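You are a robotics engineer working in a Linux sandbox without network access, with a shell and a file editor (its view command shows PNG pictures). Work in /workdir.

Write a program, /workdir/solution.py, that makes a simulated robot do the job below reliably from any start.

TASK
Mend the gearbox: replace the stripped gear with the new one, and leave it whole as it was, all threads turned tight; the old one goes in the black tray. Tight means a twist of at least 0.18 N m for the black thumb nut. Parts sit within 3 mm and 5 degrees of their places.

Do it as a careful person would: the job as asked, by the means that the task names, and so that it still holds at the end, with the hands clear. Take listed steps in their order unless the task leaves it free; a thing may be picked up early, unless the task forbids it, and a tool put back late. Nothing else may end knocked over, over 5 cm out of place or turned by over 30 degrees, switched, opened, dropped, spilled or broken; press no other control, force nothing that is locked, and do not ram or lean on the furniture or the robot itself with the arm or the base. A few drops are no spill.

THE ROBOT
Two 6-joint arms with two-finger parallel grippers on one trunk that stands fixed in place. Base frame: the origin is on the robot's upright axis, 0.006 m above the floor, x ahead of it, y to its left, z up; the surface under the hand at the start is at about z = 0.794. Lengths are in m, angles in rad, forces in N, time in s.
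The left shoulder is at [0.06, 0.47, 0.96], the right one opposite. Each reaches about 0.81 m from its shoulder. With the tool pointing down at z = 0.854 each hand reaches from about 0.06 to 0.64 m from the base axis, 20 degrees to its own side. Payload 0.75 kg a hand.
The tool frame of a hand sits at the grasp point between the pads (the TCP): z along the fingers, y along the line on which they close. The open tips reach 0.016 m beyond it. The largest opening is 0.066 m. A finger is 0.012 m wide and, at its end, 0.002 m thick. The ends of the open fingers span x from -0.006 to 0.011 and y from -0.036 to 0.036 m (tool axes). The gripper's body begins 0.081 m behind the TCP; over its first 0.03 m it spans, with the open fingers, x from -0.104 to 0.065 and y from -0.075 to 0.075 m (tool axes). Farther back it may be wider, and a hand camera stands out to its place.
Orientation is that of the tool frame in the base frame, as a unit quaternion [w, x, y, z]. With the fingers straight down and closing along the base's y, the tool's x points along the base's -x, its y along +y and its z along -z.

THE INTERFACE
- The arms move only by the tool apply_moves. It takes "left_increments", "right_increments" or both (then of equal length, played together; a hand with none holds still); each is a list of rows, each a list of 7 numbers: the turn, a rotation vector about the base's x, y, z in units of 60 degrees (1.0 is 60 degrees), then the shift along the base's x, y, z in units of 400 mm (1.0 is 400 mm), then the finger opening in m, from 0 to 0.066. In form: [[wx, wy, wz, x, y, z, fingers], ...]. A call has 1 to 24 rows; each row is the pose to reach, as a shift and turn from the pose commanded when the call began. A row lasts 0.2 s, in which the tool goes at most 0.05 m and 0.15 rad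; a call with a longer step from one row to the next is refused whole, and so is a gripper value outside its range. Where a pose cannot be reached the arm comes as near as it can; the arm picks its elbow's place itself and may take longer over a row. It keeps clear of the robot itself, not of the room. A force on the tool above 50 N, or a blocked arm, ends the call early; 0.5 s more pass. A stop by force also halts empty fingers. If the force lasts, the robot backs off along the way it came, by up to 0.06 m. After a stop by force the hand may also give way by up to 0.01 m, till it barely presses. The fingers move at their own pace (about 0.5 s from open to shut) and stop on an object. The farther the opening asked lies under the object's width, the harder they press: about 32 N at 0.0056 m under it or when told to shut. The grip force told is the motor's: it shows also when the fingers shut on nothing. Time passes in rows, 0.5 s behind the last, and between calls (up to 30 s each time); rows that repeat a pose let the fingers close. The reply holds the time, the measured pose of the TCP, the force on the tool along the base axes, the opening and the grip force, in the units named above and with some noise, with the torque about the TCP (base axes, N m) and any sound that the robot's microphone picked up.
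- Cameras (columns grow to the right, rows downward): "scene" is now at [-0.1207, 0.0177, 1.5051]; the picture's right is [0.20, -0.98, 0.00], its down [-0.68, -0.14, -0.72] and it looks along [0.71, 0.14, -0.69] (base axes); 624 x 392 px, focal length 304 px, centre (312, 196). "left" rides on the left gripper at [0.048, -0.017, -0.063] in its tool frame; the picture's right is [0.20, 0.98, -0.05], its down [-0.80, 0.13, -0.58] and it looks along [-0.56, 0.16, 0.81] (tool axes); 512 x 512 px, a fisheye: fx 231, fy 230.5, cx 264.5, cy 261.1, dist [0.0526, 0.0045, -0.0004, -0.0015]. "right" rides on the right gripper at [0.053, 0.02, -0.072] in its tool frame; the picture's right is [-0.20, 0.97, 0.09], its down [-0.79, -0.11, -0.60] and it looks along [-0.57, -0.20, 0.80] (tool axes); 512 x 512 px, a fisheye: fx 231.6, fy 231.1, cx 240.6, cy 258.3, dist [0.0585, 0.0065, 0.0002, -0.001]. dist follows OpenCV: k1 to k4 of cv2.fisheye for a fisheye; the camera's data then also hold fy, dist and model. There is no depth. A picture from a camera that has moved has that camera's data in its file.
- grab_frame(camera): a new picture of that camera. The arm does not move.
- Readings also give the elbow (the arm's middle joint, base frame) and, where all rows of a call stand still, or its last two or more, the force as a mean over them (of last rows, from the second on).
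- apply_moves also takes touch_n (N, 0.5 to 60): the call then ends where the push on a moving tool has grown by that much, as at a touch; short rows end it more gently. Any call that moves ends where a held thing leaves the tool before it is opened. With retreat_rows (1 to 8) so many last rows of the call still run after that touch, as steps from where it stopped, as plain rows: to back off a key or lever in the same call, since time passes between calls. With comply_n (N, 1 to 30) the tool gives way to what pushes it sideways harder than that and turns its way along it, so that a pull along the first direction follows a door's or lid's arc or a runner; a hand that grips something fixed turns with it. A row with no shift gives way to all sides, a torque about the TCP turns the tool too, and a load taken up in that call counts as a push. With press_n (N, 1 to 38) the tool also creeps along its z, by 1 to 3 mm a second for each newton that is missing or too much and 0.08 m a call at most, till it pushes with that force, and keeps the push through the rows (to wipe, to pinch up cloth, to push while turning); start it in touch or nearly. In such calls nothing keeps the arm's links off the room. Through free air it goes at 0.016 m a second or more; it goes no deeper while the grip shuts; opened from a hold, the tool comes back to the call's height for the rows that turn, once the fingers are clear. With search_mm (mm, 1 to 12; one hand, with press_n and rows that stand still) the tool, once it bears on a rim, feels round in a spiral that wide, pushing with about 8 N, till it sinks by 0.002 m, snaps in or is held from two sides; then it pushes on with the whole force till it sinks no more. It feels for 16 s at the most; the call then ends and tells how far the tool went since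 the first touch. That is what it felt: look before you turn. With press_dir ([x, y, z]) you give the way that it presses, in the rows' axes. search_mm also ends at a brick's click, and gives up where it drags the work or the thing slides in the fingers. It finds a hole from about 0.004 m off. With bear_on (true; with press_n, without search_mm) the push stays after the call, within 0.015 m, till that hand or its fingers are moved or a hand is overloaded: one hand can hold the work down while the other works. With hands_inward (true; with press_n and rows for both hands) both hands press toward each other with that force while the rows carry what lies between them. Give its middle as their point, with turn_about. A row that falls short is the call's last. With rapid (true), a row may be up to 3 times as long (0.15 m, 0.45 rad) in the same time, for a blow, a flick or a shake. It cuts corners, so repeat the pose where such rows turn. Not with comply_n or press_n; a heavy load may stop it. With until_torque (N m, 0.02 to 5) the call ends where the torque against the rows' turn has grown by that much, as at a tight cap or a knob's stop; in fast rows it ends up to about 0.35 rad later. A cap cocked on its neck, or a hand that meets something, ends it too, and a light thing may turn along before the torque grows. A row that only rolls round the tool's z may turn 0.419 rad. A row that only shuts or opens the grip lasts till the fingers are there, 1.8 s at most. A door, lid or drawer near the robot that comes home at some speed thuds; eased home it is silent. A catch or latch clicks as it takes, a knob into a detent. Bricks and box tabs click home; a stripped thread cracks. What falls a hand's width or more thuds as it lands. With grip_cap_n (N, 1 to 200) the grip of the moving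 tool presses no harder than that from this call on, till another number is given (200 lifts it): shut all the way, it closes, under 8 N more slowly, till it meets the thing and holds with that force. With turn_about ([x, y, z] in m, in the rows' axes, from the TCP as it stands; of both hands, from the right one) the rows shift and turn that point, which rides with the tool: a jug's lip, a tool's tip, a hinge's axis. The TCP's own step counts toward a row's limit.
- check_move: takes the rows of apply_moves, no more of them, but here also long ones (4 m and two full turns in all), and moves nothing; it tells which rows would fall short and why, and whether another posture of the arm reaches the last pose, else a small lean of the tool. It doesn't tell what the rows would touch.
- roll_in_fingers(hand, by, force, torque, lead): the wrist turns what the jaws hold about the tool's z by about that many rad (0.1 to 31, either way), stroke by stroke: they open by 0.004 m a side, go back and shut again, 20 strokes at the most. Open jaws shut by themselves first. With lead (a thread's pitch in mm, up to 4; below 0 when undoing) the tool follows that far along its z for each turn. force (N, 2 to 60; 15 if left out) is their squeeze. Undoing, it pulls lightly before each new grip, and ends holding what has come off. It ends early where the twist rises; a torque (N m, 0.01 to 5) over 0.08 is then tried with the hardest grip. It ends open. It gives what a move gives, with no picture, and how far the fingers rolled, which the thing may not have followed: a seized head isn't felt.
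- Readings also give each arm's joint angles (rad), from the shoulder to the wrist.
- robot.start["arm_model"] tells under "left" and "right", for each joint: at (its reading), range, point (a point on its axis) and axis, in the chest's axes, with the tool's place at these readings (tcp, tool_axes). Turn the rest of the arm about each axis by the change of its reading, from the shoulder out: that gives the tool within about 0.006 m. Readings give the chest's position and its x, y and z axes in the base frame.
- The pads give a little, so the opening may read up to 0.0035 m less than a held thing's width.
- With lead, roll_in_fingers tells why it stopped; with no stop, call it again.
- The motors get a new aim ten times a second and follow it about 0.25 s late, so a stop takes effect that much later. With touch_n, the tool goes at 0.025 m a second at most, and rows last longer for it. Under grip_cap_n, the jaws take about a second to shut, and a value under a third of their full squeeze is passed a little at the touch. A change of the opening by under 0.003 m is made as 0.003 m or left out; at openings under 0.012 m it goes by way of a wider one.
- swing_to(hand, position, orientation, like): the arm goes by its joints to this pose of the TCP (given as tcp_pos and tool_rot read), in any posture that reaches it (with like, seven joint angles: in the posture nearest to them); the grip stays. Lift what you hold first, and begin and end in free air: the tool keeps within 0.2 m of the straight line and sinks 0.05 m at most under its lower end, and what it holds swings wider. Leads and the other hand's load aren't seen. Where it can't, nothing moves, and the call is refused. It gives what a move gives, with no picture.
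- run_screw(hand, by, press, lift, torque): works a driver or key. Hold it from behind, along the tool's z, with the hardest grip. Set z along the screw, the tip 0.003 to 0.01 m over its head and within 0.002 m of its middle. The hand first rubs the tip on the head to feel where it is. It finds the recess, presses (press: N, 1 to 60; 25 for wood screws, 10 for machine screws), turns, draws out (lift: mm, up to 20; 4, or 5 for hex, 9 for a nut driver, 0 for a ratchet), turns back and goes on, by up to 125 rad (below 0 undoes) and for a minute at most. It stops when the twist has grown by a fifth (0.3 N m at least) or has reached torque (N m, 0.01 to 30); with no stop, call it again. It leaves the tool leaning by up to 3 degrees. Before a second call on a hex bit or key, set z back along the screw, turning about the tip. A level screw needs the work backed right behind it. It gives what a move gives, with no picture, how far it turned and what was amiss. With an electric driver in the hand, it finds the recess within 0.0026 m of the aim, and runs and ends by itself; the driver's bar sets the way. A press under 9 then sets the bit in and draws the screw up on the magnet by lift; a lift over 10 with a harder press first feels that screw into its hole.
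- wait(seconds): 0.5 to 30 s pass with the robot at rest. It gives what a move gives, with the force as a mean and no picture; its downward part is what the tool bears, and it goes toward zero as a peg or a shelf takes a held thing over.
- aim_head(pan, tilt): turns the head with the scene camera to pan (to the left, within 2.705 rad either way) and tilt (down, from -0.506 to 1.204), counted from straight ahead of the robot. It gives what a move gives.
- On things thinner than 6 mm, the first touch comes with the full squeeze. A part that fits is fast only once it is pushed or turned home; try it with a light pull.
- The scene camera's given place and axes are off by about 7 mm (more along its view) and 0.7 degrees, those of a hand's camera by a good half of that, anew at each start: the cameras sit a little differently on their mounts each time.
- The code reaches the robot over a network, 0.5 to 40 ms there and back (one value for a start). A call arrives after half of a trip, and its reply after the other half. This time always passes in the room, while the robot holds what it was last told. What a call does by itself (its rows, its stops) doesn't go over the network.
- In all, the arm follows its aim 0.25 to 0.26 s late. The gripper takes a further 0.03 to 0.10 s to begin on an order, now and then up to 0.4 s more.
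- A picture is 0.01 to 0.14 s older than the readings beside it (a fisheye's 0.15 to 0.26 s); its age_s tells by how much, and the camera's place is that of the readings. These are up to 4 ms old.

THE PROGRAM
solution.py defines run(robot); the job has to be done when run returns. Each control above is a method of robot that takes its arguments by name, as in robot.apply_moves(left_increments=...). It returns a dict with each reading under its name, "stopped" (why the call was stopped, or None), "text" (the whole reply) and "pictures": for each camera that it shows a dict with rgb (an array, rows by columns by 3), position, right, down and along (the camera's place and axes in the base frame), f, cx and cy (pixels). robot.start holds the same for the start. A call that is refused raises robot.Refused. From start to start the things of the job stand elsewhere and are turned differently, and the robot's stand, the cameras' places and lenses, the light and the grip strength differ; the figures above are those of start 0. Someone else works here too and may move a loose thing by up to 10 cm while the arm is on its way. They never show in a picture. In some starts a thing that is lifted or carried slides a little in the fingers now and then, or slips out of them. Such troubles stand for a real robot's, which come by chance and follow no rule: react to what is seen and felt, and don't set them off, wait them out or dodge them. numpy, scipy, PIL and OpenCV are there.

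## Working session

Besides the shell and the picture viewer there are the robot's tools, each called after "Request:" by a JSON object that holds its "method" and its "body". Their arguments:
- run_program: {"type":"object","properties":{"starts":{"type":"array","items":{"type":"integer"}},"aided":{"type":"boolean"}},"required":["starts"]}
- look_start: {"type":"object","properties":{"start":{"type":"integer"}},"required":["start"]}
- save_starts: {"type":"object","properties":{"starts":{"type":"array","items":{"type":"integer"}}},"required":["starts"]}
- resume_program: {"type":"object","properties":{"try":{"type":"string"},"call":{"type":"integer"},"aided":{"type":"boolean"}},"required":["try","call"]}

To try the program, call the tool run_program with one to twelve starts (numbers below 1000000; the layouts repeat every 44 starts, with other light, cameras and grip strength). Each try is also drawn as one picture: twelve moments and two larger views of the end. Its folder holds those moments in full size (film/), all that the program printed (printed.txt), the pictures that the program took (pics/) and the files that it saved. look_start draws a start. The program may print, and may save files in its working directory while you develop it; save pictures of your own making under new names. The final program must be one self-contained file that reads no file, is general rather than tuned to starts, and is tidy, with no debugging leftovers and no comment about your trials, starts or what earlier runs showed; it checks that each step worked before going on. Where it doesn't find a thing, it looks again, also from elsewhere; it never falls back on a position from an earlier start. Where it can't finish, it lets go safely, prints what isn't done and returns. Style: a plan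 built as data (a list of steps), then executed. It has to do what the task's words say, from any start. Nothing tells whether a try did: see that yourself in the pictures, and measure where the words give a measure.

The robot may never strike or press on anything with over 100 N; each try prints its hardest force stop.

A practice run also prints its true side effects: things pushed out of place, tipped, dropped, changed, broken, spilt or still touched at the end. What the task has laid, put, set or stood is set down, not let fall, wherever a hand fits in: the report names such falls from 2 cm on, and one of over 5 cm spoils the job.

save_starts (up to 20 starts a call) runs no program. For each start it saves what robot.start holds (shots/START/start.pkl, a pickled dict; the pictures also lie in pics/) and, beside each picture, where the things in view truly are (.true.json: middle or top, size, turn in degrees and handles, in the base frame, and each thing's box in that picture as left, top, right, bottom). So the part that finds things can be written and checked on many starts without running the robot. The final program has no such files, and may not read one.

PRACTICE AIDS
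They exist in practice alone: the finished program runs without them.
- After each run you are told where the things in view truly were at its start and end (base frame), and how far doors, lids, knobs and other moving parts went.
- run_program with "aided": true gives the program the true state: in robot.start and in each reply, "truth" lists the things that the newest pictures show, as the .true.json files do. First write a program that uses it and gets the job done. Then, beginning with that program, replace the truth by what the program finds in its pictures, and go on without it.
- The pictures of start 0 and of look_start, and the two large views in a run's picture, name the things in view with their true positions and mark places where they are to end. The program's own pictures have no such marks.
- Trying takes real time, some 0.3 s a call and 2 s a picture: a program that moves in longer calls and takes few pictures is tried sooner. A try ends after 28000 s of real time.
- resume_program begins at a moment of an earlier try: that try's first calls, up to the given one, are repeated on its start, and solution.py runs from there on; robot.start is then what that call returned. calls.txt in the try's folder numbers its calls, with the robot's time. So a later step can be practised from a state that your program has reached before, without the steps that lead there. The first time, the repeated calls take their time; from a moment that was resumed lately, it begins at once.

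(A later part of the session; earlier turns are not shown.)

Request:
{"method": "run_program", "body": {"starts": [225,227,228,230,188,189,190,191,192,193,194,195]}}

```text
start 225: the program ran to its end; ended at 1455 s after 1290 calls; force stops 0; side effects: none; picture: runs/037_start225/film.png
truly, at the start (base frame, m): gearbox middle [0.495, 0.148, 0.831], turned -107.0 degrees; blue gear middle [0.512, 0.184, 0.824], turned -107.0 degrees; new gear middle [0.528, 0.288, 0.813], turned 53.0 degrees; green gear middle [0.495, 0.128, 0.838], turned -107.0 degrees; orange pusher rod middle [0.468, 0.095, 0.842], turned -107.0 degrees; red gearbox cover middle [0.495, 0.148, 0.851], turned -107.0 degrees; black thumb nut middle [0.495, 0.218, 0.862], turned -109.0 degrees; black thumb nut middle [0.495, 0.081, 0.862], turned -170.0 degrees; stripped gear middle [0.504, 0.156, 0.831], turned -107.0 degrees; black tray top [0.551, -0.029, 0.805], turned 171.0 degrees; white spares tray middle [0.515, 0.31, 0.804], turned -93.0 degrees; black tray middle [0.551, -0.029, 0.813], turned 171.0 degrees; gearbox leaflet middle [0.521, 0.589, 0.932], turned -95.0 degrees; yellow pack main plug middle [0.751, 0.417, 0.807], turned 66.0 degrees; charge current dial middle [0.783, 0.249, 0.834], turned to 218.9 degrees (shut 0.0, open 250.0); dart magazine middle [0.734, -0.046, 0.813], turned -100.0 degrees
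truly, at the end (base frame, m): gearbox middle [0.485, 0.129, 0.831], turned -107.0 degrees; blue gear middle [0.502, 0.165, 0.824], turned -108.0 degrees; new gear middle [0.494, 0.137, 0.831], turned -53.0 degrees; green gear middle [0.485, 0.109, 0.838], turned -122.0 degrees; orange pusher rod middle [0.457, 0.077, 0.842], turned -107.0 degrees; red gearbox cover middle [0.485, 0.129, 0.851], turned -108.0 degrees; black thumb nut middle [0.486, 0.199, 0.861], turned 48.0 degrees; black thumb nut middle [0.485, 0.063, 0.861], turned 144.0 degrees; stripped gear middle [0.542, -0.028, 0.814], turned -160.0 degrees; black tray top [0.551, -0.029, 0.805], turned 171.0 degrees; gearbox leaflet middle [0.521, 0.597, 0.932], turned -94.0 degrees
truly, parts that move: charge current dial turns from 0 (shut) to 250 (open) degrees: 218.9 at the start, 218.9 to 218.9 on the way, 218.9 at the end; upper feed lip turns from 0 (shut) to 10 (open) degrees: -0 at the start, -0 to -0 on the way, -0 at the end; magazine follower slides from 0 (shut) to 68 (open) mm: -0 at the start, -0 to -0 on the way, -0 at the end; left flywheel turns from 0 (shut) to 360 (open) degrees: 0 at the start, 0 to 0 on the way, 0 at the end; right flywheel turns from 0 (shut) to 360 (open) degrees: 0 at the start, 0 to 0 on the way, 0 at the end; charger start button slides from 0 (shut) to 2 (open) mm: -0 at the start, -0 to -0 on the way, -0 at the end
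DONE

start 227: the program ran to its end; ended at 1153 s after 845 calls; force stops 0; side effects: none; picture: runs/037_start227/film.png
truly, at the start (base frame, m): gearbox middle [0.459, 0.083, 0.83], turned -75.0 degrees; new gear middle [0.553, 0.281, 0.815], turned 89.0 degrees; green gear middle [0.469, 0.068, 0.837], turned -75.0 degrees; orange pusher rod middle [0.464, 0.031, 0.84], turned -75.0 degrees; red gearbox cover middle [0.459, 0.083, 0.848], turned -75.0 degrees; black thumb nut middle [0.427, 0.135, 0.858], turned 83.0 degrees; black thumb nut middle [0.491, 0.034, 0.859], turned 124.0 degrees; stripped gear middle [0.462, 0.093, 0.83], turned -75.0 degrees; black tray top [0.525, -0.14, 0.806], turned -102.0 degrees; white spares tray middle [0.543, 0.281, 0.807], turned -97.0 degrees; black tray middle [0.525, -0.14, 0.814], turned -102.0 degrees
truly, at the end (base frame, m): gearbox middle [0.441, 0.14, 0.83], turned -91.0 degrees; blue gear middle [0.448, 0.175, 0.824], turned -92.0 degrees; new gear middle [0.447, 0.149, 0.83], turned 28.0 degrees; green gear middle [0.447, 0.123, 0.837], turned -80.0 degrees; orange pusher rod middle [0.431, 0.088, 0.84], turned -91.0 degrees; red gearbox cover middle [0.439, 0.139, 0.855], turned -93.0 degrees; black thumb nut middle [0.446, 0.272, 0.809], turned 48.0 degrees; black thumb nut middle [0.456, 0.32, 0.809], turned 81.0 degrees; stripped gear middle [0.525, -0.141, 0.815], turned 117.0 degrees; black tray top [0.526, -0.14, 0.806], turned -102.0 degrees
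truly, parts that move: charge current dial turns from 0 (shut) to 250 (open) degrees: 90.3 at the start, 90.3 to 90.3 on the way, 90.3 at the end; magazine follower slides from 0 (shut) to 63 (open) mm: -0 at the start, -0 to -0 on the way, -0 at the end; upper feed lip turns from 0 (shut) to 10 (open) degrees: -0 at the start, -0 to -0 on the way, -0 at the end; charger start button slides from 0 (shut) to 2 (open) mm: -0 at the start, -0 to -0 on the way, -0 at the end; left flywheel turns from 0 (shut) to 360 (open) degrees: 0 at the start, 0 to 0 on the way, 0 at the end; right flywheel turns from 0 (shut) to 360 (open) degrees: 0 at the start, 0 to 0 on the way, 0 at the end; rev button slides from 0 (shut) to 2 (open) mm: -0 at the start, -0 to -0 on the way, -0 at the end
put back the rod: the rod does not go into its seat
put back the cover: stopped in row 2 (left hand): the held thing left the tool; the commanded pose is now the measured one
FAILED 11 the gearbox is nowhere to be seen

start 228: the program ran to its end; ended at 1281 s after 1153 calls; force stops 0; side effects: none; picture: runs/037_start228/film.png
truly, at the start (base frame, m): gearbox middle [0.332, -0.083, 0.832], turned -81.0 degrees; blue gear middle [0.333, -0.046, 0.825], turned -81.0 degrees; new gear middle [0.382, 0.144, 0.816], turned 167.0 degrees; green gear middle [0.34, -0.099, 0.839], turned -81.0 degrees; orange pusher rod middle [0.331, -0.136, 0.842], turned -81.0 degrees; red gearbox cover middle [0.332, -0.083, 0.851], turned -81.0 degrees; black thumb nut middle [0.305, -0.025, 0.86], turned -95.0 degrees; black thumb nut middle [0.359, -0.136, 0.859], turned -81.0 degrees; stripped gear middle [0.337, -0.072, 0.832], turned -81.0 degrees; black tray top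 [0.458, -0.198, 0.809], turned 173.0 degrees; white spares tray middle [0.371, 0.145, 0.809], turned -86.0 degrees; black tray middle [0.458, -0.198, 0.817], turned 173.0 degrees; gearbox leaflet middle [0.401, 0.441, 0.936], turned -96.0 degrees; dart magazine middle [0.643, -0.231, 0.818], turned -98.0 degrees
truly, at the end (base frame, m): gearbox middle [0.331, -0.09, 0.832], turned -81.0 degrees; blue gear middle [0.331, -0.054, 0.825], turned -81.0 degrees; new gear middle [0.336, -0.08, 0.832], turned -7.0 degrees; orange pusher rod middle [0.331, -0.142, 0.842], turned -81.0 degrees; red gearbox cover middle [0.331, -0.09, 0.85], turned -81.0 degrees; black thumb nut middle [0.304, -0.033, 0.859], turned -79.0 degrees; black thumb nut middle [0.358, -0.143, 0.859], turned -82.0 degrees; stripped gear middle [0.456, -0.2, 0.818], turned -130.0 degrees; black tray top [0.458, -0.198, 0.809], turned 173.0 degrees; gearbox leaflet middle [0.401, 0.441, 0.936], turned -96.0 degrees
truly, parts that move: upper feed lip turns from 0 (shut) to 10 (open) degrees: -0 at the start, -0 to -0 on the way, -0 at the end; magazine follower slides from 0 (shut) to 68 (open) mm: -0 at the start, -0 to -0 on the way, -0 at the end; charge current dial turns from 0 (shut) to 250 (open) degrees: 136.4 at the start, 136.4 to 136.4 on the way, 136.4 at the end; left flywheel turns from 0 (shut) to 360 (open) degrees: 0 at the start, 0 to 0 on the way, 0 at the end; right flywheel turns from 0 (shut) to 360 (open) degrees: 0 at the start, 0 to 0 on the way, 0 at the end; rev button slides from 0 (shut) to 2 (open) mm: -0 at the start, -0 to -0 on the way, -0 at the end; charger start button slides from 0 (shut) to 2 (open) mm: -0 at the start, -0 to -0 on the way, -0 at the end
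DONE

start 230: the program ran to its end; ended at 3374 s after 3134 calls; force stops 0; side effects: none; picture: runs/037_start230/film.png
truly, at the start (base frame, m): gearbox middle [0.431, -0.034, 0.825], turned -148.0 degrees; blue gear middle [0.464, -0.021, 0.819], turned -148.0 degrees; new gear middle [0.456, 0.2, 0.81], turned 109.0 degrees; green gear middle [0.42, -0.048, 0.832], turned -148.0 degrees; orange pusher rod middle [0.383, -0.054, 0.835], turned -148.0 degrees; red gearbox cover middle [0.431, -0.034, 0.843], turned -148.0 degrees; black thumb nut middle [0.472, 0.012, 0.853], turned 18.0 degrees; black thumb nut middle [0.393, -0.079, 0.853], turned 20.0 degrees; stripped gear middle [0.442, -0.034, 0.825], turned -148.0 degrees; black tray top [0.419, -0.279, 0.801], turned -110.0 degrees; white spares tray middle [0.46, 0.181, 0.803], turned -111.0 degrees; black tray middle [0.419, -0.279, 0.809], turned -110.0 degrees; gearbox leaflet middle [0.464, 0.473, 0.93], turned -98.0 degrees; charge current dial middle [0.724, 0.078, 0.833], turned to 3.1 degrees (shut 0.0, open 250.0); yellow pack main plug middle [0.694, 0.246, 0.805], turned 65.0 degrees
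truly, at the end (base frame, m): gearbox middle [0.421, -0.042, 0.825], turned -151.0 degrees; blue gear middle [0.454, -0.03, 0.819], turned -147.0 degrees; new gear middle [0.432, -0.043, 0.825], turned -129.0 degrees; orange pusher rod middle [0.393, -0.047, 0.835], turned -151.0 degrees; red gearbox cover middle [0.421, -0.042, 0.843], turned -151.0 degrees; black thumb nut middle [0.464, 0.001, 0.852], turned 110.0 degrees; black thumb nut middle [0.381, -0.085, 0.852], turned 92.0 degrees; stripped gear middle [0.358, -0.345, 0.81], turned 177.0 degrees; black tray top [0.358, -0.344, 0.801], turned -139.0 degrees; gearbox leaflet middle [0.464, 0.473, 0.93], turned -98.0 degrees; black tray middle [0.358, -0.344, 0.809], turned -139.0 degrees
truly, parts that move: charge current dial turns from 0 (shut) to 250 (open) degrees: 3.1 at the start, 3.1 to 3.1 on the way, 3.1 at the end; upper feed lip turns from 0 (shut) to 10 (open) degrees: -0 at the start, -0 to -0 on the way, -0 at the end; charger start button slides from 0 (shut) to 2 (open) mm: -0 at the start, -0 to -0 on the way, -0 at the end; magazine follower slides from 0 (shut) to 66 (open) mm: -0 at the start, -0 to -0 on the way, -0 at the end; left flywheel turns from 0 (shut) to 360 (open) degrees: 0 at the start, 0 to 0 on the way, 0 at the end; right flywheel turns from 0 (shut) to 360 (open) degrees: 0 at the start, 0 to 0 on the way, 0 at the end; rev button slides from 0 (shut) to 2 (open) mm: -0 at the start, -0 to -0 on the way, -0 at the end; discharger start button slides from 0 (shut) to 2 (open) mm: -0 at the start, -0 to -0 on the way, -0 at the end
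screw on the first nut: the fingers do not hold the first nut
screw on the first nut: the fingers do not hold the first nut
screw on the first nut: stopped in row 1 (right hand): the held thing left the tool; the commanded pose is now the measured one
screw on the second nut: the second nut does not get tight
align the rod: the rod is not where it was
align the rod: the rod is not where it was
align the rod: the rod is not where it was
align the rod: the fingers do not hold the rod
align the rod: the fingers do not hold the rod
align the rod: the rod is not where it was
align the rod: the rod is not where it was
align the rod: the rod is not where it was
FAILED 15 it went wrong 8 times

start 188: the program ran to its end; ended at 1242 s after 1048 calls; force stops 0; side effects: none; picture: runs/037_start188/film.png
truly, at the start (base frame, m): gearbox middle [0.473, 0.083, 0.822], turned -49.0 degrees; blue gear middle [0.451, 0.118, 0.815], turned -49.0 degrees; new gear middle [0.498, -0.103, 0.804], turned 156.0 degrees; green gear middle [0.49, 0.072, 0.83], turned -49.0 degrees; orange pusher rod middle [0.504, 0.031, 0.834], turned -49.0 degrees; red gearbox cover middle [0.473, 0.083, 0.843], turned -49.0 degrees; black thumb nut middle [0.413, 0.121, 0.855], turned 145.0 degrees; black thumb nut middle [0.53, 0.047, 0.854], turned -169.0 degrees; stripped gear middle [0.471, 0.095, 0.823], turned -49.0 degrees; black tray top [0.402, 0.301, 0.794], turned -89.0 degrees; black tray middle [0.402, 0.301, 0.802], turned -89.0 degrees; white spares tray middle [0.514, -0.097, 0.795], turned -90.0 degrees; gearbox leaflet middle [0.409, 0.595, 0.923], turned -86.0 degrees
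truly, at the end (base frame, m): gearbox middle [0.463, 0.095, 0.822], turned -49.0 degrees; blue gear middle [0.441, 0.13, 0.815], turned -49.0 degrees; new gear middle [0.461, 0.107, 0.823], turned -179.0 degrees; green gear middle [0.481, 0.085, 0.83], turned -39.0 degrees; orange pusher rod middle [0.495, 0.042, 0.834], turned -50.0 degrees; red gearbox cover middle [0.463, 0.094, 0.843], turned -50.0 degrees; black thumb nut middle [0.403, 0.133, 0.854], turned -63.0 degrees; black thumb nut middle [0.52, 0.059, 0.854], turned -23.0 degrees; stripped gear middle [0.409, 0.293, 0.804], turned 136.0 degrees; black tray top [0.402, 0.301, 0.794], turned -89.0 degrees; gearbox leaflet middle [0.409, 0.595, 0.923], turned -86.0 degrees; black tray middle [0.402, 0.301, 0.802], turned -89.0 degrees
truly, parts that move: charge current dial turns from 0 (shut) to 250 (open) degrees: 211.7 at the start, 211.7 to 211.7 on the way, 211.7 at the end; upper feed lip turns from 0 (shut) to 10 (open) degrees: -0 at the start, -0 to -0 on the way, -0 at the end; magazine follower slides from 0 (shut) to 62 (open) mm: -0 at the start, -0 to -0 on the way, -0 at the end; left flywheel turns from 0 (shut) to 360 (open) degrees: 0 at the start, 0 to 0 on the way, 0 at the end; right flywheel turns from 0 (shut) to 360 (open) degrees: 0 at the start, 0 to 0 on the way, 0 at the end; rev button slides from 0 (shut) to 2 (open) mm: -0 at the start, -0 to -0 on the way, -0 at the end; charger start button slides from 0 (shut) to 2 (open) mm: -0 at the start, -0 to -0 on the way, -0 at the end; battery type switch slides from 0 (shut) to 6 (open) mm: 0 at the start, 0 to 0 on the way, 0 at the end
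DONE

start 189: the program ran to its end; ended at 1460 s after 1326 calls; force stops 0; side effects: none; picture: runs/037_start189/film.png
truly, at the start (base frame, m): gearbox middle [0.417, -0.116, 0.828], turned -50.0 degrees; blue gear middle [0.397, -0.085, 0.821], turned -50.0 degrees; new gear middle [0.416, -0.296, 0.812], turned 33.0 degrees; green gear middle [0.432, -0.126, 0.835], turned -50.0 degrees; orange pusher rod middle [0.444, -0.163, 0.838], turned -50.0 degrees; red gearbox cover middle [0.417, -0.116, 0.847], turned -50.0 degrees; black thumb nut middle [0.363, -0.081, 0.856], turned -50.0 degrees; black thumb nut middle [0.468, -0.148, 0.857], turned -89.0 degrees; stripped gear middle [0.415, -0.105, 0.828], turned -50.0 degrees; black tray top [0.485, 0.108, 0.803], turned -98.0 degrees; black tray middle [0.485, 0.108, 0.811], turned -98.0 degrees; white spares tray middle [0.398, -0.315, 0.804], turned -98.0 degrees; charge current dial middle [0.749, 0.036, 0.834], turned to 83.0 degrees (shut 0.0, open 250.0); gearbox leaflet middle [0.492, 0.423, 0.932], turned -100.0 degrees
truly, at the end (base frame, m): gearbox middle [0.415, -0.126, 0.828], turned -48.0 degrees; blue gear middle [0.395, -0.095, 0.821], turned -48.0 degrees; new gear middle [0.413, -0.115, 0.828], turned 136.0 degrees; green gear middle [0.431, -0.135, 0.835], turned -33.0 degrees; orange pusher rod middle [0.444, -0.172, 0.838], turned -48.0 degrees; red gearbox cover middle [0.415, -0.126, 0.847], turned -48.0 degrees; black thumb nut middle [0.36, -0.093, 0.856], turned 68.0 degrees; black thumb nut middle [0.467, -0.157, 0.856], turned 52.0 degrees; stripped gear middle [0.485, 0.11, 0.812], turned 133.0 degrees; black tray top [0.485, 0.108, 0.803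], turned -98.0 degrees; gearbox leaflet middle [0.492, 0.423, 0.932], turned -100.0 degrees; white spares tray middle [0.398, -0.315, 0.804], turned -98.0 degrees
truly, parts that move: charge current dial turns from 0 (shut) to 250 (open) degrees: 83 at the start, 83 to 83 on the way, 83 at the end; upper feed lip turns from 0 (shut) to 10 (open) degrees: -0 at the start, -0 to -0 on the way, -0 at the end; charger start button slides from 0 (shut) to 2 (open) mm: -0 at the start, -0 to -0 on the way, -0 at the end; left flywheel turns from 0 (shut) to 360 (open) degrees: 0 at the start, 0 to 0 on the way, 0 at the end; right flywheel turns from 0 (shut) to 360 (open) degrees: 0 at the start, 0 to 0 on the way, 0 at the end; rev button slides from 0 (shut) to 2 (open) mm: -0 at the start, -0 to -0 on the way, -0 at the end; discharger start button slides from 0 (shut) to 2 (open) mm: -0 at the start, -0 to -0 on the way, -0 at the end; magazine follower slides from 0 (shut) to 70 (open) mm: -0 at the start, -0 to -0 on the way, -0 at the end
DONE

start 190: the program ran to its end; ended at 1221 s after 1072 calls; force stops 0; side effects: none; picture: runs/037_start190/film.png
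truly, at the start (base frame, m): gearbox middle [0.374, -0.009, 0.825], turned -109.0 degrees; blue gear middle [0.393, 0.028, 0.818], turned -109.0 degrees; new gear middle [0.371, 0.201, 0.807], turned 55.0 degrees; green gear middle [0.374, -0.029, 0.833], turned -109.0 degrees; orange pusher rod middle [0.345, -0.062, 0.837], turned -109.0 degrees; red gearbox cover middle [0.374, -0.009, 0.846], turned -109.0 degrees; black thumb nut middle [0.377, 0.063, 0.857], turned 79.0 degrees; black thumb nut middle [0.372, -0.076, 0.857], turned -119.0 degrees; stripped gear middle [0.384, -0.001, 0.825], turned -109.0 degrees; black tray top [0.402, -0.181, 0.797], turned -79.0 degrees; black tray middle [0.402, -0.181, 0.805], turned -79.0 degrees; white spares tray middle [0.37, 0.183, 0.798], turned -71.0 degrees; dart magazine middle [0.632, -0.16, 0.807], turned -96.0 degrees; gearbox leaflet middle [0.371, 0.499, 0.926], turned -87.0 degrees; left flywheel middle [0.609, -0.413, 0.841], turned to 0.0 degrees (shut 0.0, open 360.0); upper feed lip middle [0.696, -0.167, 0.815], turned to -0.0 degrees (shut 0.0, open 10.0)
truly, at the end (base frame, m): gearbox middle [0.367, -0.007, 0.825], turned -110.0 degrees; blue gear middle [0.387, 0.029, 0.818], turned -110.0 degrees; new gear middle [0.377, 0.0, 0.825], turned -130.0 degrees; green gear middle [0.367, -0.028, 0.833], turned -125.0 degrees; orange pusher rod middle [0.337, -0.061, 0.837], turned -109.0 degrees; red gearbox cover middle [0.367, -0.007, 0.846], turned -110.0 degrees; black thumb nut middle [0.372, 0.064, 0.856], turned 22.0 degrees; black thumb nut middle [0.364, -0.075, 0.856], turned 107.0 degrees; stripped gear middle [0.398, -0.186, 0.807], turned -139.0 degrees; black tray top [0.402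, -0.181, 0.797], turned -79.0 degrees; gearbox leaflet middle [0.371, 0.499, 0.926], turned -87.0 degrees
truly, parts that move: left flywheel turns from 0 (shut) to 360 (open) degrees: 0 at the start, 0 to 0 on the way, 0 at the end; upper feed lip turns from 0 (shut) to 10 (open) degrees: -0 at the start, -0 to -0 on the way, -0 at the end; charge current dial turns from 0 (shut) to 250 (open) degrees: 76.1 at the start, 76.1 to 76.1 on the way, 76.1 at the end; magazine follower slides from 0 (shut) to 66 (open) mm: -0 at the start, -0 to -0 on the way, -0 at the end; charger start button slides from 0 (shut) to 2 (open) mm: -0 at the start, -0 to -0 on the way, -0 at the end; right flywheel turns from 0 (shut) to 360 (open) degrees: 0 at the start, 0 to 0 on the way, 0 at the end
DONE

start 191: the program ran to its end; ended at 1327 s after 1125 calls; force stops 0; side effects: none; picture: runs/037_start191/film.png
truly, at the start (base frame, m): gearbox middle [0.359, 0.032, 0.832], turned -69.0 degrees; blue gear middle [0.351, 0.072, 0.825], turned -69.0 degrees; new gear middle [0.34, 0.236, 0.814], turned -127.0 degrees; green gear middle [0.372, 0.016, 0.839], turned -69.0 degrees; orange pusher rod middle [0.371, -0.027, 0.843], turned -69.0 degrees; red gearbox cover middle [0.359, 0.032, 0.853], turned -69.0 degrees; black thumb nut middle [0.317, 0.088, 0.864], turned 47.0 degrees; black thumb nut middle [0.401, -0.02, 0.864], turned -94.0 degrees; stripped gear middle [0.361, 0.044, 0.832], turned -69.0 degrees; black tray top [0.353, -0.181, 0.804], turned -122.0 degrees; black tray middle [0.353, -0.181, 0.812], turned -122.0 degrees; white spares tray middle [0.331, 0.257, 0.805], turned -100.0 degrees; dart magazine middle [0.633, -0.14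, 0.815], turned -99.0 degrees; upper feed lip middle [0.701, -0.151, 0.824], turned to -0.0 degrees (shut 0.0, open 10.0); left flywheel middle [0.601, -0.393, 0.848], turned to 0.0 degrees (shut 0.0, open 360.0); torn foam dart middle [0.691, -0.244, 0.81], turned -41.0 degrees
truly, at the end (base frame, m): gearbox middle [0.356, 0.028, 0.832], turned -69.0 degrees; blue gear middle [0.347, 0.067, 0.825], turned -68.0 degrees; new gear middle [0.358, 0.04, 0.832], turned -44.0 degrees; green gear middle [0.369, 0.013, 0.839], turned -68.0 degrees; orange pusher rod middle [0.368, -0.031, 0.843], turned -70.0 degrees; red gearbox cover middle [0.356, 0.028, 0.853], turned -69.0 degrees; black thumb nut middle [0.313, 0.084, 0.863], turned -168.0 degrees; black thumb nut middle [0.398, -0.024, 0.863], turned 37.0 degrees; stripped gear middle [0.347, -0.177, 0.814], turned 25.0 degrees; black tray top [0.353, -0.181, 0.804], turned -122.0 degrees; gearbox leaflet middle [0.402, 0.545, 0.933], turned -94.0 degrees; white spares tray middle [0.331, 0.257, 0.805], turned -100.0 degrees
truly, parts that move: upper feed lip turns from 0 (shut) to 10 (open) degrees: -0 at the start, -0 to -0 on the way, -0 at the end; left flywheel turns from 0 (shut) to 360 (open) degrees: 0 at the start, 0 to 0 on the way, 0 at the end; charge current dial turns from 0 (shut) to 250 (open) degrees: 178.4 at the start, 178.4 to 178.4 on the way, 178.4 at the end; magazine follower slides from 0 (shut) to 71 (open) mm: -0 at the start, -0 to -0 on the way, -0 at the end; charger start button slides from 0 (shut) to 2 (open) mm: -0 at the start, -0 to -0 on the way, -0 at the end; right flywheel turns from 0 (shut) to 360 (open) degrees: 0 at the start, 0 to 0 on the way, 0 at the end; rev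 button slides from 0 (shut) to 2 (open) mm: -0 at the start, -0 to -0 on the way, -0 at the end; battery type switch slides from 0 (shut) to 6 (open) mm: 0 at the start, 0 to 0 on the way, 0 at the end
put back the cover: the cover is not where it was
DONE

start 192: the program ran to its end; ended at 1830 s after 1697 calls; force stops 0; side effects: none; picture: runs/037_start192/film.png
truly, at the start (base frame, m): gearbox middle [0.428, 0.103, 0.828], turned -67.0 degrees; blue gear middle [0.418, 0.143, 0.821], turned -67.0 degrees; new gear middle [0.365, 0.303, 0.809], turned 139.0 degrees; green gear middle [0.442, 0.087, 0.836], turned -67.0 degrees; orange pusher rod middle [0.442, 0.044, 0.839], turned -67.0 degrees; red gearbox cover middle [0.428, 0.103, 0.849], turned -67.0 degrees; black thumb nut middle [0.382, 0.158, 0.859], turned -67.0 degrees; black thumb nut middle [0.473, 0.051, 0.86], turned 51.0 degrees; stripped gear middle [0.43, 0.115, 0.828], turned -67.0 degrees; black tray top [0.407, -0.102, 0.8], turned -120.0 degrees; black tray middle [0.407, -0.102, 0.807], turned -120.0 degrees; white spares tray middle [0.374, 0.301, 0.801], turned -111.0 degrees; gearbox leaflet middle [0.428, 0.62, 0.928], turned -94.0 degrees; yellow pack main plug middle [0.68, 0.422, 0.803], turned 69.0 degrees; dart magazine middle [0.689, -0.041, 0.809], turned -97.0 degrees; charge current dial middle [0.721, 0.256, 0.831], turned to 226.3 degrees (shut 0.0, open 250.0)
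truly, at the end (base frame, m): gearbox middle [0.415, 0.109, 0.828], turned -65.0 degrees; blue gear middle [0.403, 0.149, 0.821], turned -66.0 degrees; new gear middle [0.416, 0.122, 0.828], turned 88.0 degrees; green gear middle [0.428, 0.094, 0.836], turned -55.0 degrees; orange pusher rod middle [0.43, 0.051, 0.839], turned -66.0 degrees; red gearbox cover middle [0.415, 0.109, 0.849], turned -65.0 degrees; black thumb nut middle [0.367, 0.163, 0.859], turned 36.0 degrees; black thumb nut middle [0.461, 0.06, 0.859], turned -159.0 degrees; stripped gear middle [0.404, -0.091, 0.809], turned 134.0 degrees; black tray top [0.407, -0.102, 0.8], turned -120.0 degrees; gearbox leaflet middle [0.428, 0.62, 0.928], turned -94.0 degrees; white spares tray middle [0.374, 0.302, 0.801], turned -111.0 degrees
truly, parts that move: charge current dial turns from 0 (shut) to 250 (open) degrees: 226.3 at the start, 226.3 to 226.3 on the way, 226.3 at the end; left flywheel turns from 0 (shut) to 360 (open) degrees: 0 at the start, 0 to 0 on the way, 0 at the end; right flywheel turns from 0 (shut) to 360 (open) degrees: 0 at the start, 0 to 0 on the way, 0 at the end; upper feed lip turns from 0 (shut) to 10 (open) degrees: -0 at the start, -0 to -0 on the way, -0 at the end; magazine follower slides from 0 (shut) to 63 (open) mm: -0 at the start, -0 to -0 on the way, -0 at the end; rev button slides from 0 (shut) to 2 (open) mm: -0 at the start, -0 to -0 on the way, -0 at the end; charger start button slides from 0 (shut) to 2 (open) mm: -0 at the start, -0 to -0 on the way, -0 at the end
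screw on the first nut: the fingers do not hold the first nut
screw on the first nut: the fingers do not hold the first nut
DONE

start 193: the program ran to its end; ended at 1358 s after 1183 calls; force stops 0; side effects: none; picture: runs/037_start193/film.png
truly, at the start (base frame, m): gearbox middle [0.396, 0.167, 0.831], turned -116.0 degrees; blue gear middle [0.417, 0.197, 0.825], turned -116.0 degrees; new gear middle [0.462, 0.318, 0.816], turned -36.0 degrees; green gear middle [0.394, 0.15, 0.838], turned -116.0 degrees; orange pusher rod middle [0.366, 0.124, 0.842], turned -116.0 degrees; red gearbox cover middle [0.396, 0.167, 0.85], turned -116.0 degrees; black thumb nut middle [0.406, 0.229, 0.859], turned -116.0 degrees; black thumb nut middle [0.388, 0.109, 0.859], turned 19.0 degrees; stripped gear middle [0.405, 0.173, 0.832], turned -116.0 degrees; black tray top [0.394, -0.008, 0.808], turned -85.0 degrees; black tray middle [0.394, -0.008, 0.815], turned -85.0 degrees; white spares tray middle [0.441, 0.337, 0.808], turned -89.0 degrees; gearbox leaflet middle [0.41, 0.643, 0.936], turned -87.0 degrees; yellow pack main plug middle [0.662, 0.468, 0.811], turned 74.0 degrees; charge current dial middle [0.716, 0.306, 0.839], turned to 189.8 degrees (shut 0.0, open 250.0); marker pen middle [0.573, 0.647, 0.815], turned -75.0 degrees
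truly, at the end (base frame, m): gearbox middle [0.396, 0.167, 0.831], turned -118.0 degrees; blue gear middle [0.417, 0.196, 0.825], turned -118.0 degrees; new gear middle [0.405, 0.173, 0.832], turned -10.0 degrees; green gear middle [0.393, 0.15, 0.838], turned -116.0 degrees; orange pusher rod middle [0.364, 0.126, 0.842], turned -118.0 degrees; red gearbox cover middle [0.396, 0.167, 0.85], turned -118.0 degrees; black thumb nut middle [0.409, 0.228, 0.859], turned 133.0 degrees; black thumb nut middle [0.385, 0.109, 0.859], turned -78.0 degrees; stripped gear middle [0.393, -0.005, 0.816], turned 139.0 degrees; black tray top [0.394, -0.008, 0.808], turned -85.0 degrees; gearbox leaflet middle [0.41, 0.643, 0.936], turned -87.0 degrees; white spares tray middle [0.444, 0.338, 0.809], turned -89.0 degrees
truly, parts that move: charge current dial turns from 0 (shut) to 250 (open) degrees: 189.8 at the start, 189.8 to 189.8 on the way, 189.8 at the end; upper feed lip turns from 0 (shut) to 10 (open) degrees: -0 at the start, -0 to -0 on the way, -0 at the end; magazine follower slides from 0 (shut) to 68 (open) mm: -0 at the start, -0 to -0 on the way, -0 at the end; left flywheel turns from 0 (shut) to 360 (open) degrees: 0 at the start, 0 to 0 on the way, 0 at the end; charger start button slides from 0 (shut) to 2 (open) mm: -0 at the start, -0 to -0 on the way, -0 at the end; battery type switch slides from 0 (shut) to 6 (open) mm: 0 at the start, 0 to 0 on the way, 0 at the end; right flywheel turns from 0 (shut) to 360 (open) degrees: 0 at the start, 0 to 0 on the way, 0 at the end
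DONE

start 194: the program ran to its end; ended at 1367 s after 1196 calls; force stops 0; side effects: none; picture: runs/037_start194/film.png
truly, at the start (base frame, m): gearbox middle [0.389, 0.004, 0.831], turned -98.0 degrees; blue gear middle [0.401, 0.043, 0.824], turned -98.0 degrees; new gear middle [0.375, 0.187, 0.813], turned -148.0 degrees; green gear middle [0.393, -0.015, 0.838], turned -98.0 degrees; orange pusher rod middle [0.371, -0.052, 0.842], turned -98.0 degrees; red gearbox cover middle [0.389, 0.004, 0.852], turned -98.0 degrees; black thumb nut middle [0.379, 0.074, 0.862], turned -98.0 degrees; black thumb nut middle [0.4, -0.061, 0.862], turned -98.0 degrees; stripped gear middle [0.397, 0.014, 0.831], turned -98.0 degrees; black tray top [0.423, -0.179, 0.803], turned -97.0 degrees; white spares tray middle [0.373, 0.17, 0.804], turned -82.0 degrees; black tray middle [0.423, -0.179, 0.811], turned -97.0 degrees; gearbox leaflet middle [0.366, 0.487, 0.932], turned -91.0 degrees; yellow pack main plug middle [0.633, 0.309, 0.807], turned 73.0 degrees; charge current dial middle [0.684, 0.146, 0.834], turned to 228.4 degrees (shut 0.0, open 250.0)
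truly, at the end (base frame, m): gearbox middle [0.386, 0.003, 0.831], turned -98.0 degrees; blue gear middle [0.399, 0.042, 0.824], turned -99.0 degrees; new gear middle [0.394, 0.013, 0.831], turned 24.0 degrees; green gear middle [0.39, -0.016, 0.838], turned -98.0 degrees; orange pusher rod middle [0.368, -0.053, 0.842], turned -99.0 degrees; red gearbox cover middle [0.386, 0.002, 0.852], turned -98.0 degrees; black thumb nut middle [0.376, 0.073, 0.862], turned -165.0 degrees; black thumb nut middle [0.397, -0.063, 0.862], turned -108.0 degrees; stripped gear middle [0.422, -0.18, 0.813], turned -145.0 degrees; black tray top [0.423, -0.179, 0.803], turned -97.0 degrees; gearbox leaflet middle [0.366, 0.487, 0.932], turned -91.0 degrees
truly, parts that move: charge current dial turns from 0 (shut) to 250 (open) degrees: 228.4 at the start, 228.4 to 228.4 on the way, 228.4 at the end; charger start button slides from 0 (shut) to 2 (open) mm: -0 at the start, -0 to -0 on the way, -0 at the end; magazine follower slides from 0 (shut) to 68 (open) mm: -0 at the start, -0 to -0 on the way, -0 at the end; upper feed lip turns from 0 (shut) to 10 (open) degrees: -0 at the start, -0 to -0 on the way, -0 at the end; left flywheel turns from 0 (shut) to 360 (open) degrees: 0 at the start, 0 to 0 on the way, 0 at the end; right flywheel turns from 0 (shut) to 360 (open) degrees: 0 at the start, 0 to 0 on the way, 0 at the end; rev button slides from 0 (shut) to 2 (open) mm: -0 at the start, -0 to -0 on the way, -0 at the end; battery type switch slides from 0 (shut) to 6 (open) mm: 0 at the start, 0 to 0 on the way, 0 at the end
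DONE

start 195: the program ran to its end; ended at 1358 s after 1189 calls; force stops 0; side effects: none; picture: runs/037_start195/film.png
truly, at the start (base frame, m): gearbox middle [0.362, 0.044, 0.824], turned -83.0 degrees; blue gear middle [0.363, 0.081, 0.818], turned -83.0 degrees; new gear middle [0.363, 0.231, 0.808], turned -98.0 degrees; green gear middle [0.369, 0.028, 0.831], turned -83.0 degrees; orange pusher rod middle [0.359, -0.01, 0.835], turned -83.0 degrees; red gearbox cover middle [0.362, 0.044, 0.843], turned -83.0 degrees; black thumb nut middle [0.336, 0.103, 0.854], turned -131.0 degrees; black thumb nut middle [0.386, -0.011, 0.852], turned -83.0 degrees; stripped gear middle [0.366, 0.054, 0.825], turned -83.0 degrees; black tray top [0.357, -0.145, 0.8], turned -128.0 degrees; white spares tray middle [0.364, 0.217, 0.801], turned -90.0 degrees; black tray middle [0.357, -0.145, 0.807], turned -128.0 degrees; charge current dial middle [0.657, 0.16, 0.831], turned to 128.2 degrees (shut 0.0, open 250.0); yellow pack main plug middle [0.618, 0.326, 0.803], turned 69.0 degrees; gearbox leaflet middle [0.378, 0.518, 0.928], turned -89.0 degrees; balance charger middle [0.676, 0.158, 0.813], turned -95.0 degrees
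truly, at the end (base frame, m): gearbox middle [0.353, 0.042, 0.824], turned -81.0 degrees; blue gear middle [0.353, 0.079, 0.818], turned -81.0 degrees; new gear middle [0.357, 0.052, 0.825], turned 76.0 degrees; green gear middle [0.362, 0.026, 0.831], turned -19.0 degrees; orange pusher rod middle [0.353, -0.013, 0.835], turned -81.0 degrees; red gearbox cover middle [0.354, 0.042, 0.843], turned -81.0 degrees; black thumb nut middle [0.326, 0.099, 0.852], turned -24.0 degrees; black thumb nut middle [0.38, -0.012, 0.852], turned 73.0 degrees; stripped gear middle [0.355, -0.141, 0.808], turned -98.0 degrees; black tray top [0.357, -0.145, 0.8], turned -128.0 degrees; gearbox leaflet middle [0.378, 0.518, 0.928], turned -89.0 degrees
truly, parts that move: charge current dial turns from 0 (shut) to 250 (open) degrees: 128.2 at the start, 128.2 to 128.2 on the way, 128.2 at the end; upper feed lip turns from 0 (shut) to 10 (open) degrees: -0 at the start, -0 to -0 on the way, -0 at the end; left flywheel turns from 0 (shut) to 360 (open) degrees: 0 at the start, 0 to 0 on the way, 0 at the end; magazine follower slides from 0 (shut) to 69 (open) mm: -0 at the start, -0 to -0 on the way, -0 at the end; charger start button slides from 0 (shut) to 2 (open) mm: -0 at the start, -0 to -0 on the way, -0 at the end; rev button slides from 0 (shut) to 2 (open) mm: -0 at the start, -0 to -0 on the way, -0 at the end; right flywheel turns from 0 (shut) to 360 (open) degrees: 0 at the start, 0 to 0 on the way, 0 at the end
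DONE
```

```bash
cd /workdir; cd dev; cat g.sh ev.sh; ./g.sh 037_start227 'MISHAP|CHECK' 150
```

```text
#!/bin/bash
# g.sh run 'pattern' [width]
grep -E "^\[[0-9]+\] ($2)" /workdir/runs/$1/log.txt | sed 's/TRUE box//; s/  */ /g; s/\[ /[/g' | cut -c1-${3:-120}
#!/bin/bash
# ev.sh RUN a b [exclude]: log lines between calls
awk -v a=$2 -v b=$3 '{n=substr($1,2)+0; if(n>=a&&n<=b)print}' /workdir/runs/$1/log.txt | grep -vE "^\[[0-9]+\] (${4:-go|trim|reach|land|part|box}) " | sed 's/TRUE box//; s/  */ /g; s/\[ /[/g' | cut -c1-140
[52] CHECKPOINT 1 call 52 t 90.0 cpu 10
[175] CHECKPOINT 2 call 175 t 253.8 cpu 18
[264] CHECKPOINT 3 call 264 t 378.2 cpu 22
[295] CHECKPOINT 4 call 295 t 414.8 cpu 24
[325] CHECKPOINT 5 call 325 t 454.3 cpu 26
[359] CHECKPOINT 6 call 359 t 495.8 cpu 28
[427] CHECKPOINT 7 call 427 t 577.7 cpu 31
[481] CHECKPOINT 8 call 481 t 637.2 cpu 33
[522] CHECKPOINT 9 call 522 t 678.9 cpu 35
[619] MISHAP the rod does not go into its seat
[722] CHECKPOINT 10 call 722 t 960.0 cpu 60
[730] CHECKPOINT 11 call 730 t 967.2 cpu 61
[759] MISHAP stopped in row 2 (left hand): the held thing left the tool; the commanded pose is now the measured one
```

```bash
cd /workdir/dev; ./ev.sh 037_start227 523 625 | head -60; ./ev.sh 037_start227 750 775 'go|trim|reach|land|part' | head -40; python3 show.py 037_start227 765 770 raw 2>&1 | tail -2; cat show.py
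```

```text
[528] look True
[533] look True
[541] hold 0.0081 [27.7 0.2 16.6] [-0. 3.4 -14. ] True
[541] bite rod 9.44
[544] hold 0.0081 [27.7 0.1 16.6] [-0. 4.3 -11.6] True
[550] hold 0.0081 [27.8 -0.4 15.6] [-0. 40.7 0.1] True
[555] hold 0.0081 [27.7 -0.4 15.8] [-0. 35.3 -1.1] True
[564] down 0 2.52 [0.2 -0.8 -2.4 -3.3 -33. -4.7]
[566] down 0.014 2.23 [-0.7 -1. -2.1 -4.6 -28.9 -10. ]
[568] down 0.02 2.07 [-0.7 0.1 -2. -2.3 -28.7 -7.5]
[570] down 0.026 1.94 [-0.4 0.5 -1.9 -0.9 -30.2 -7.8]
[572] hold 0.0081 [27.8 -0.4 14.4] [0.1 86.3 4.3] True
[572] seen 3.23 [-1. 1.5 -1.8 -52.8 -27.6 -15.1]
[578] hold 0.0081 [27.8 -0.5 14.1] [0.2 97.2 4.9] True
[592] down 0 7.59 [-0.6 -1.6 -7.6 1. -2.2 -0.2]
[594] down 0.014 2.08 [-1.7 -1.7 -2. -3.2 -3. -0.8]
[596] down 0.02 2.08 [0.2 -0.7 -1.9 -6.3 -6.5 3.2]
[598] down 0.026 1.88 [-0.9 0.3 -1.9 0.3 -0.3 -1.4]
[600] hold 0.0081 [27.8 -0.4 12.9] [0.4 143.7 7. ] True
[600] seen 2.98 [-0.3 1.1 -1.7 -47.5 2.5 -6.7]
[605] hold 0.0081 [27.8 -0.6 12.6] [0.5 154.1 6.3] True
[612] down 0 11.8 [-1.7 2.4 -12. 9. -6.2 -3.3]
[616] down 0.014 1.51 [-1. -0.2 -1.4 -1.9 -20.3 -10.7]
[618] hold 0.0081 [28.3 -0.7 9.6] [1.1 261.7 14.6] True
[618] seen 4.39 [-0.5 0.6 -1.6 -109.8 -14.8 -18.4]
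[619] MISHAP the rod does not go into its seat
[620] letgo rod 0.0081 False [434.2 90.8 848.4]
[753] box left 7 235 0.85 1.9 [0. -0. 0. 0. 0.]
[753] hold 0.0524 [2.3 -0.2 18.3] [312.2 -20.8 -3125.3] True
[753] bite cover 2.68
[756] box left 7 267 0.86 1.7 [0.1 -0. 0. -0.5 0.1]
[756] hold 0.0524 [2.3 -0.2 18.3] [308. -23.8 -3125.5] True
[759] REPLY apply_moves stopped in row 2 (left hand): the held thing left the tool; the commanded pose is now the measured one []
[759] MISHAP stopped in row 2 (left hand): the held thing left the tool; the commanded pose is now the measured one
[760] letgo cover 0.0 False [440.8 142.5 881.1]
[765] box left 7 486 0.38 0.7 [0.6 0.1 0.1 2.4 0.1]
[765] merits [46.4 41.8 41.6 40.5]
[765] box left 22 483 0.38 0.7 [0.6 0.1 0. 2.4 0.1]
[765] box left 22 527 0.3 2.3 [0.6 0.9 -0. -3139. -0.1]
[768] box left 7 515 0.36 2.2 [-0.2 -1.2 0.1 8.7 0.3]
[768] merits [66.7 59. 46.9 37.2]
[768] box left 22 439 0.09 1.6 [44. 16.2 0. 1564.2 -0.3]
[768] box left 22 467 0.18 1.6 [24.9 15.6 0. -2202.8 0. ]
[772] box left 7 506 0.41 1.3 [0.9 0.2 0.1 -2.4 0.2]
[772] merits [46.1 40.4 35.6 35.3]
[772] box left 22 453 0.12 2.7 [-121.9 24.9 0. 1533.2 0. ]
[772] box left 22 402 0.11 2.7 [-122.1 25.8 -0. -1558.1 -0. ]
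"""show.py run n1 n2 [run2 n3 ...] [z=crop size] [raw]: pictures with the fitted points"""
from lib import *
crop=([int(a[2:]) for a in sys.argv if a.startswith('z=')]+[512])[0];ims=[];ns=[]
for arg in sys.argv[1:]:
    if '_start' in arg: run=arg;F=list(stream(f'/workdir/runs/{run}/fits.pkl'))
    if not arg.isdigit():continue
    N=[m for m,k,a,r in stream(f'/workdir/runs/{run}/calls.pkl') if k=='grab_frame'];n=min(N,key=lambda m:abs(m-int(arg)));ns.append(run[9:]+':'+str(n))
    last={tuple(a):p for m,a,p,*_ in sorted((f for f in F if f[0]==n),key=lambda f:f[2][:,2].sum())};pts=[];c=np.array([256,256])
    for a,p in last.items():
        if 'raw' not in sys.argv:pts+=[(p[p[:,2]>0,:2],(0,255,0) if a[0]=='box' else (0,255,255)),(p[p[:,2]==0,:2],(255,0,255))]
        if a[0]=='part' and len(p):c=p[:,:2].mean(0)
    rgb=picture(run,n)['rgb']
    if rgb.shape[0]!=512:rgb=np.pad(rgb,((0,120),(0,0),(0,0)))[:,56:568]
    c=np.clip(c.astype(int),crop//2,512-crop//2);ims.append(zoom(rgb,(*(c-crop//2),*(c+crop//2)),400/crop,1 if 'lin' in sys.argv else .75,0,pts))
mont(ims,min(4,len(ims)),labels=ns)
```

```bash
cd /workdir/dev; python3 show.py 037_start227 555 572 600 618 753 765 768 772 raw 2>&1 | tail -2
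```

```text
(no output)
```

View /workdir/dev/m.png

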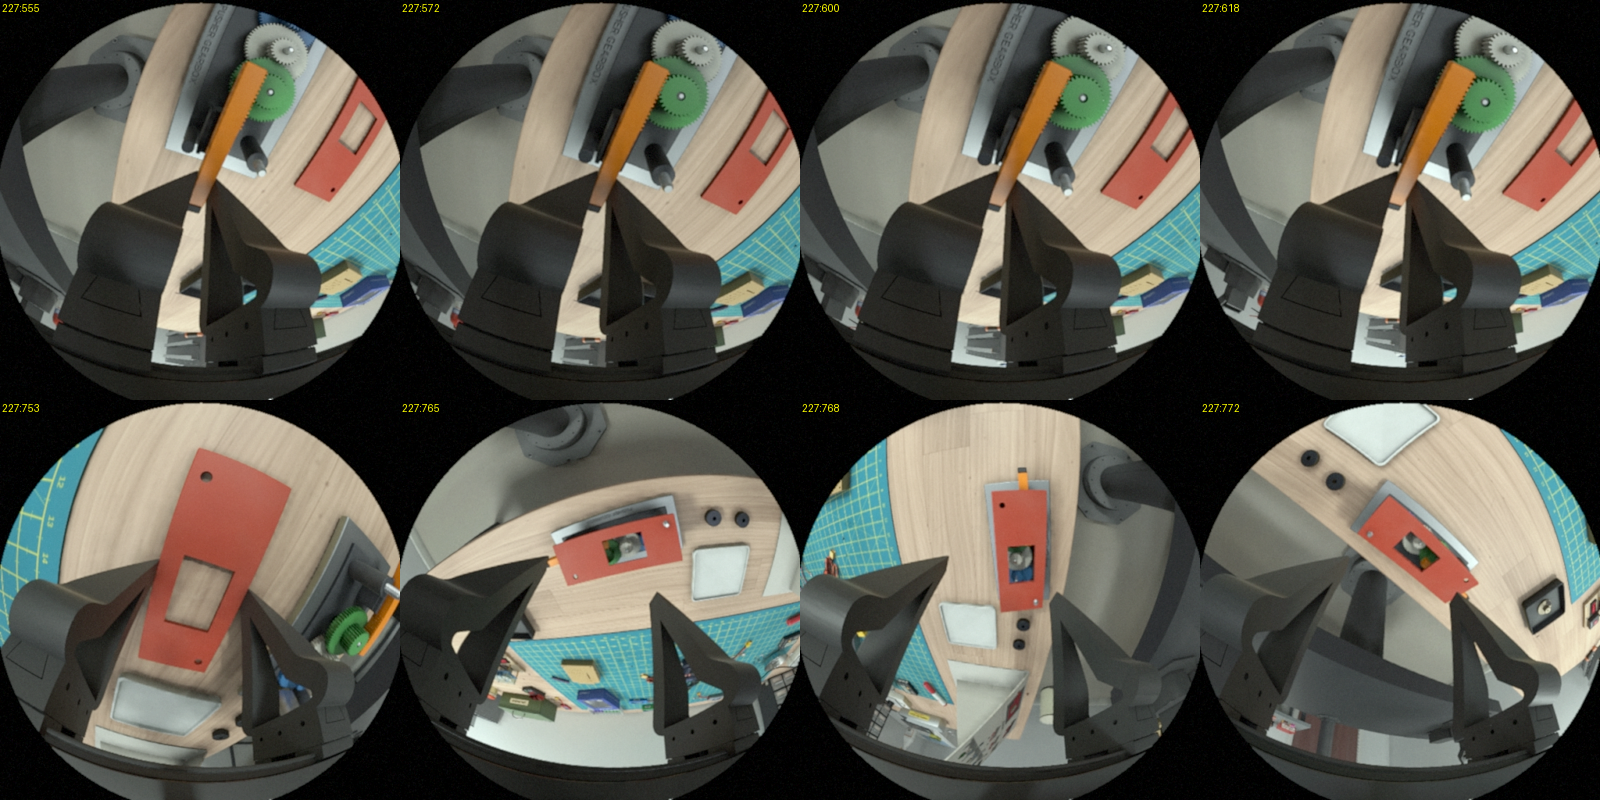

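```bash
cd /workdir/runs; for r in 036_* 037_*; do a=$(grep -E "CHECKPOINT 9 " $r/log.txt | awk '{print $5}'); b=$(grep -E "CHECKPOINT 10 " $r/log.txt | awk '{print $5}'); echo "== $r $(../dev/ev.sh $r ${a:-0} $b | grep -E '^\[[0-9]+\] (down|seen|seated|hold)' | sed 's/[][]//g' | awk '$2=="down"{printf "d%s ",$4} $2=="seen"{printf "S%s/%s ",$3,-$6} $2=="hold"{printf "p%d ",$8} $2=="seated"{printf "x%s ",$4}')"; done
```

```text
== 036_start179 p0 p-4 p3 p16 d0.6 d0.62 p17 S0.47/-0.6 x-2.4 
== 037_start188 p204 p206 p204 p204 d4.46 d0.14 p217 S0.35/-0.5 x1.3 
== 037_start189 p-6 p1 p4 p3 d2.99 d-0.72 p22 S-0.54/-1.1 x-1.3 
== 037_start190 p0 p0 p0 p0 d0.39 d-0.93 p0 S0.0188/0.2 x1.1 
== 037_start191 p8 p11 p10 p10 d-0.39 d-0.83 p22 S-0.34/-0.5 x0. 
== 037_start192 p104 p103 p121 p117 d1.34 d1.39 p155 S1.82/0.6 p150 d2.09 d1.02 p166 S1.32/0.7 x-2. 
== 037_start193 p2 p5 p8 p11 d3.3 d3.26 d-0.11 p15 S-0.44/-1.3 p12 d3.16 d2.78 d-0.56 p26 S-0.76/-1.4 p28 d-0.47 d-0.73 p39 S-0.81/-1.4 x-2.7 
== 037_start194 p0 p0 p0 p0 d-0.16 d-0.34 p0 S0.13/-0.2 x-0.3 
== 037_start195 p8 p0 p-14 p-15 d3.36 d-0.43 p-26 S-0.39/0.2 x0.9 
== 037_start225 p0 p12 p-10 p-9 d4.66 d0.69 p0 S0.91/-0.1 x0.4 
== 037_start227 p3 p4 p40 p35 d2.52 d2.23 d2.07 d1.94 p86 S3.23/1.8 p97 d7.59 d2.08 d2.08 d1.88 p143 S2.98/1.7 p154 d11.8 d1.51 p261 S4.39/1.6 p200 p212 p217 p229 d-1.71 d-1.79 p234 S-1.7/-2.4 x0.9 
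== 037_start228 p9 p-3 p-5 p-2 d6.62 d-1.09 p94 S1.38/-0.7 x0.6 
== 037_start230 p0 p0 p0 p0 d2.06 d-1.99 p0 S-1.5/-0.9 x3.2 
```

```bash
cd /workdir/dev; ./g.sh 037_start230 'MISHAP|CHECK' 110 | tail -20;  ./g.sh 037_start192 'MISHAP|CHECK' 110 | tail -8
```

```text
[499] CHECKPOINT 8 call 499 t 648.2 cpu 33
[546] CHECKPOINT 9 call 546 t 696.9 cpu 35
[592] CHECKPOINT 10 call 592 t 748.8 cpu 37
[655] CHECKPOINT 11 call 655 t 811.5 cpu 40
[706] CHECKPOINT 12 call 706 t 864.6 cpu 43
[975] MISHAP the fingers do not hold the first nut
[1082] MISHAP the fingers do not hold the first nut
[1362] MISHAP stopped in row 1 (right hand): the held thing left the tool; the commanded pose is now the measu
[1848] CHECKPOINT 13 call 1848 t 1929.0 cpu 101
[2407] MISHAP the second nut does not get tight
[2849] CHECKPOINT 14 call 2849 t 2857.2 cpu 155
[2901] CHECKPOINT 15 call 2901 t 2912.5 cpu 157
[2907] MISHAP the rod is not where it was
[2930] MISHAP the rod is not where it was
[2954] MISHAP the rod is not where it was
[2996] MISHAP the fingers do not hold the rod
[3057] MISHAP the fingers do not hold the rod
[3081] MISHAP the rod is not where it was
[3106] MISHAP the rod is not where it was
[3130] MISHAP the rod is not where it was
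[705] CHECKPOINT 12 call 705 t 867.5 cpu 46
[1202] MISHAP the fingers do not hold the first nut
[1243] MISHAP the fingers do not hold the first nut
[1373] CHECKPOINT 13 call 1373 t 1498.5 cpu 78
[1658] CHECKPOINT 14 call 1658 t 1784.9 cpu 88
[1687] CHECKPOINT 15 call 1687 t 1817.9 cpu 90
[1694] CHECKPOINT 16 call 1694 t 1824.4 cpu 91
[1697] CHECKPOINT 17 call 1697 t 1830.3 cpu 91
```

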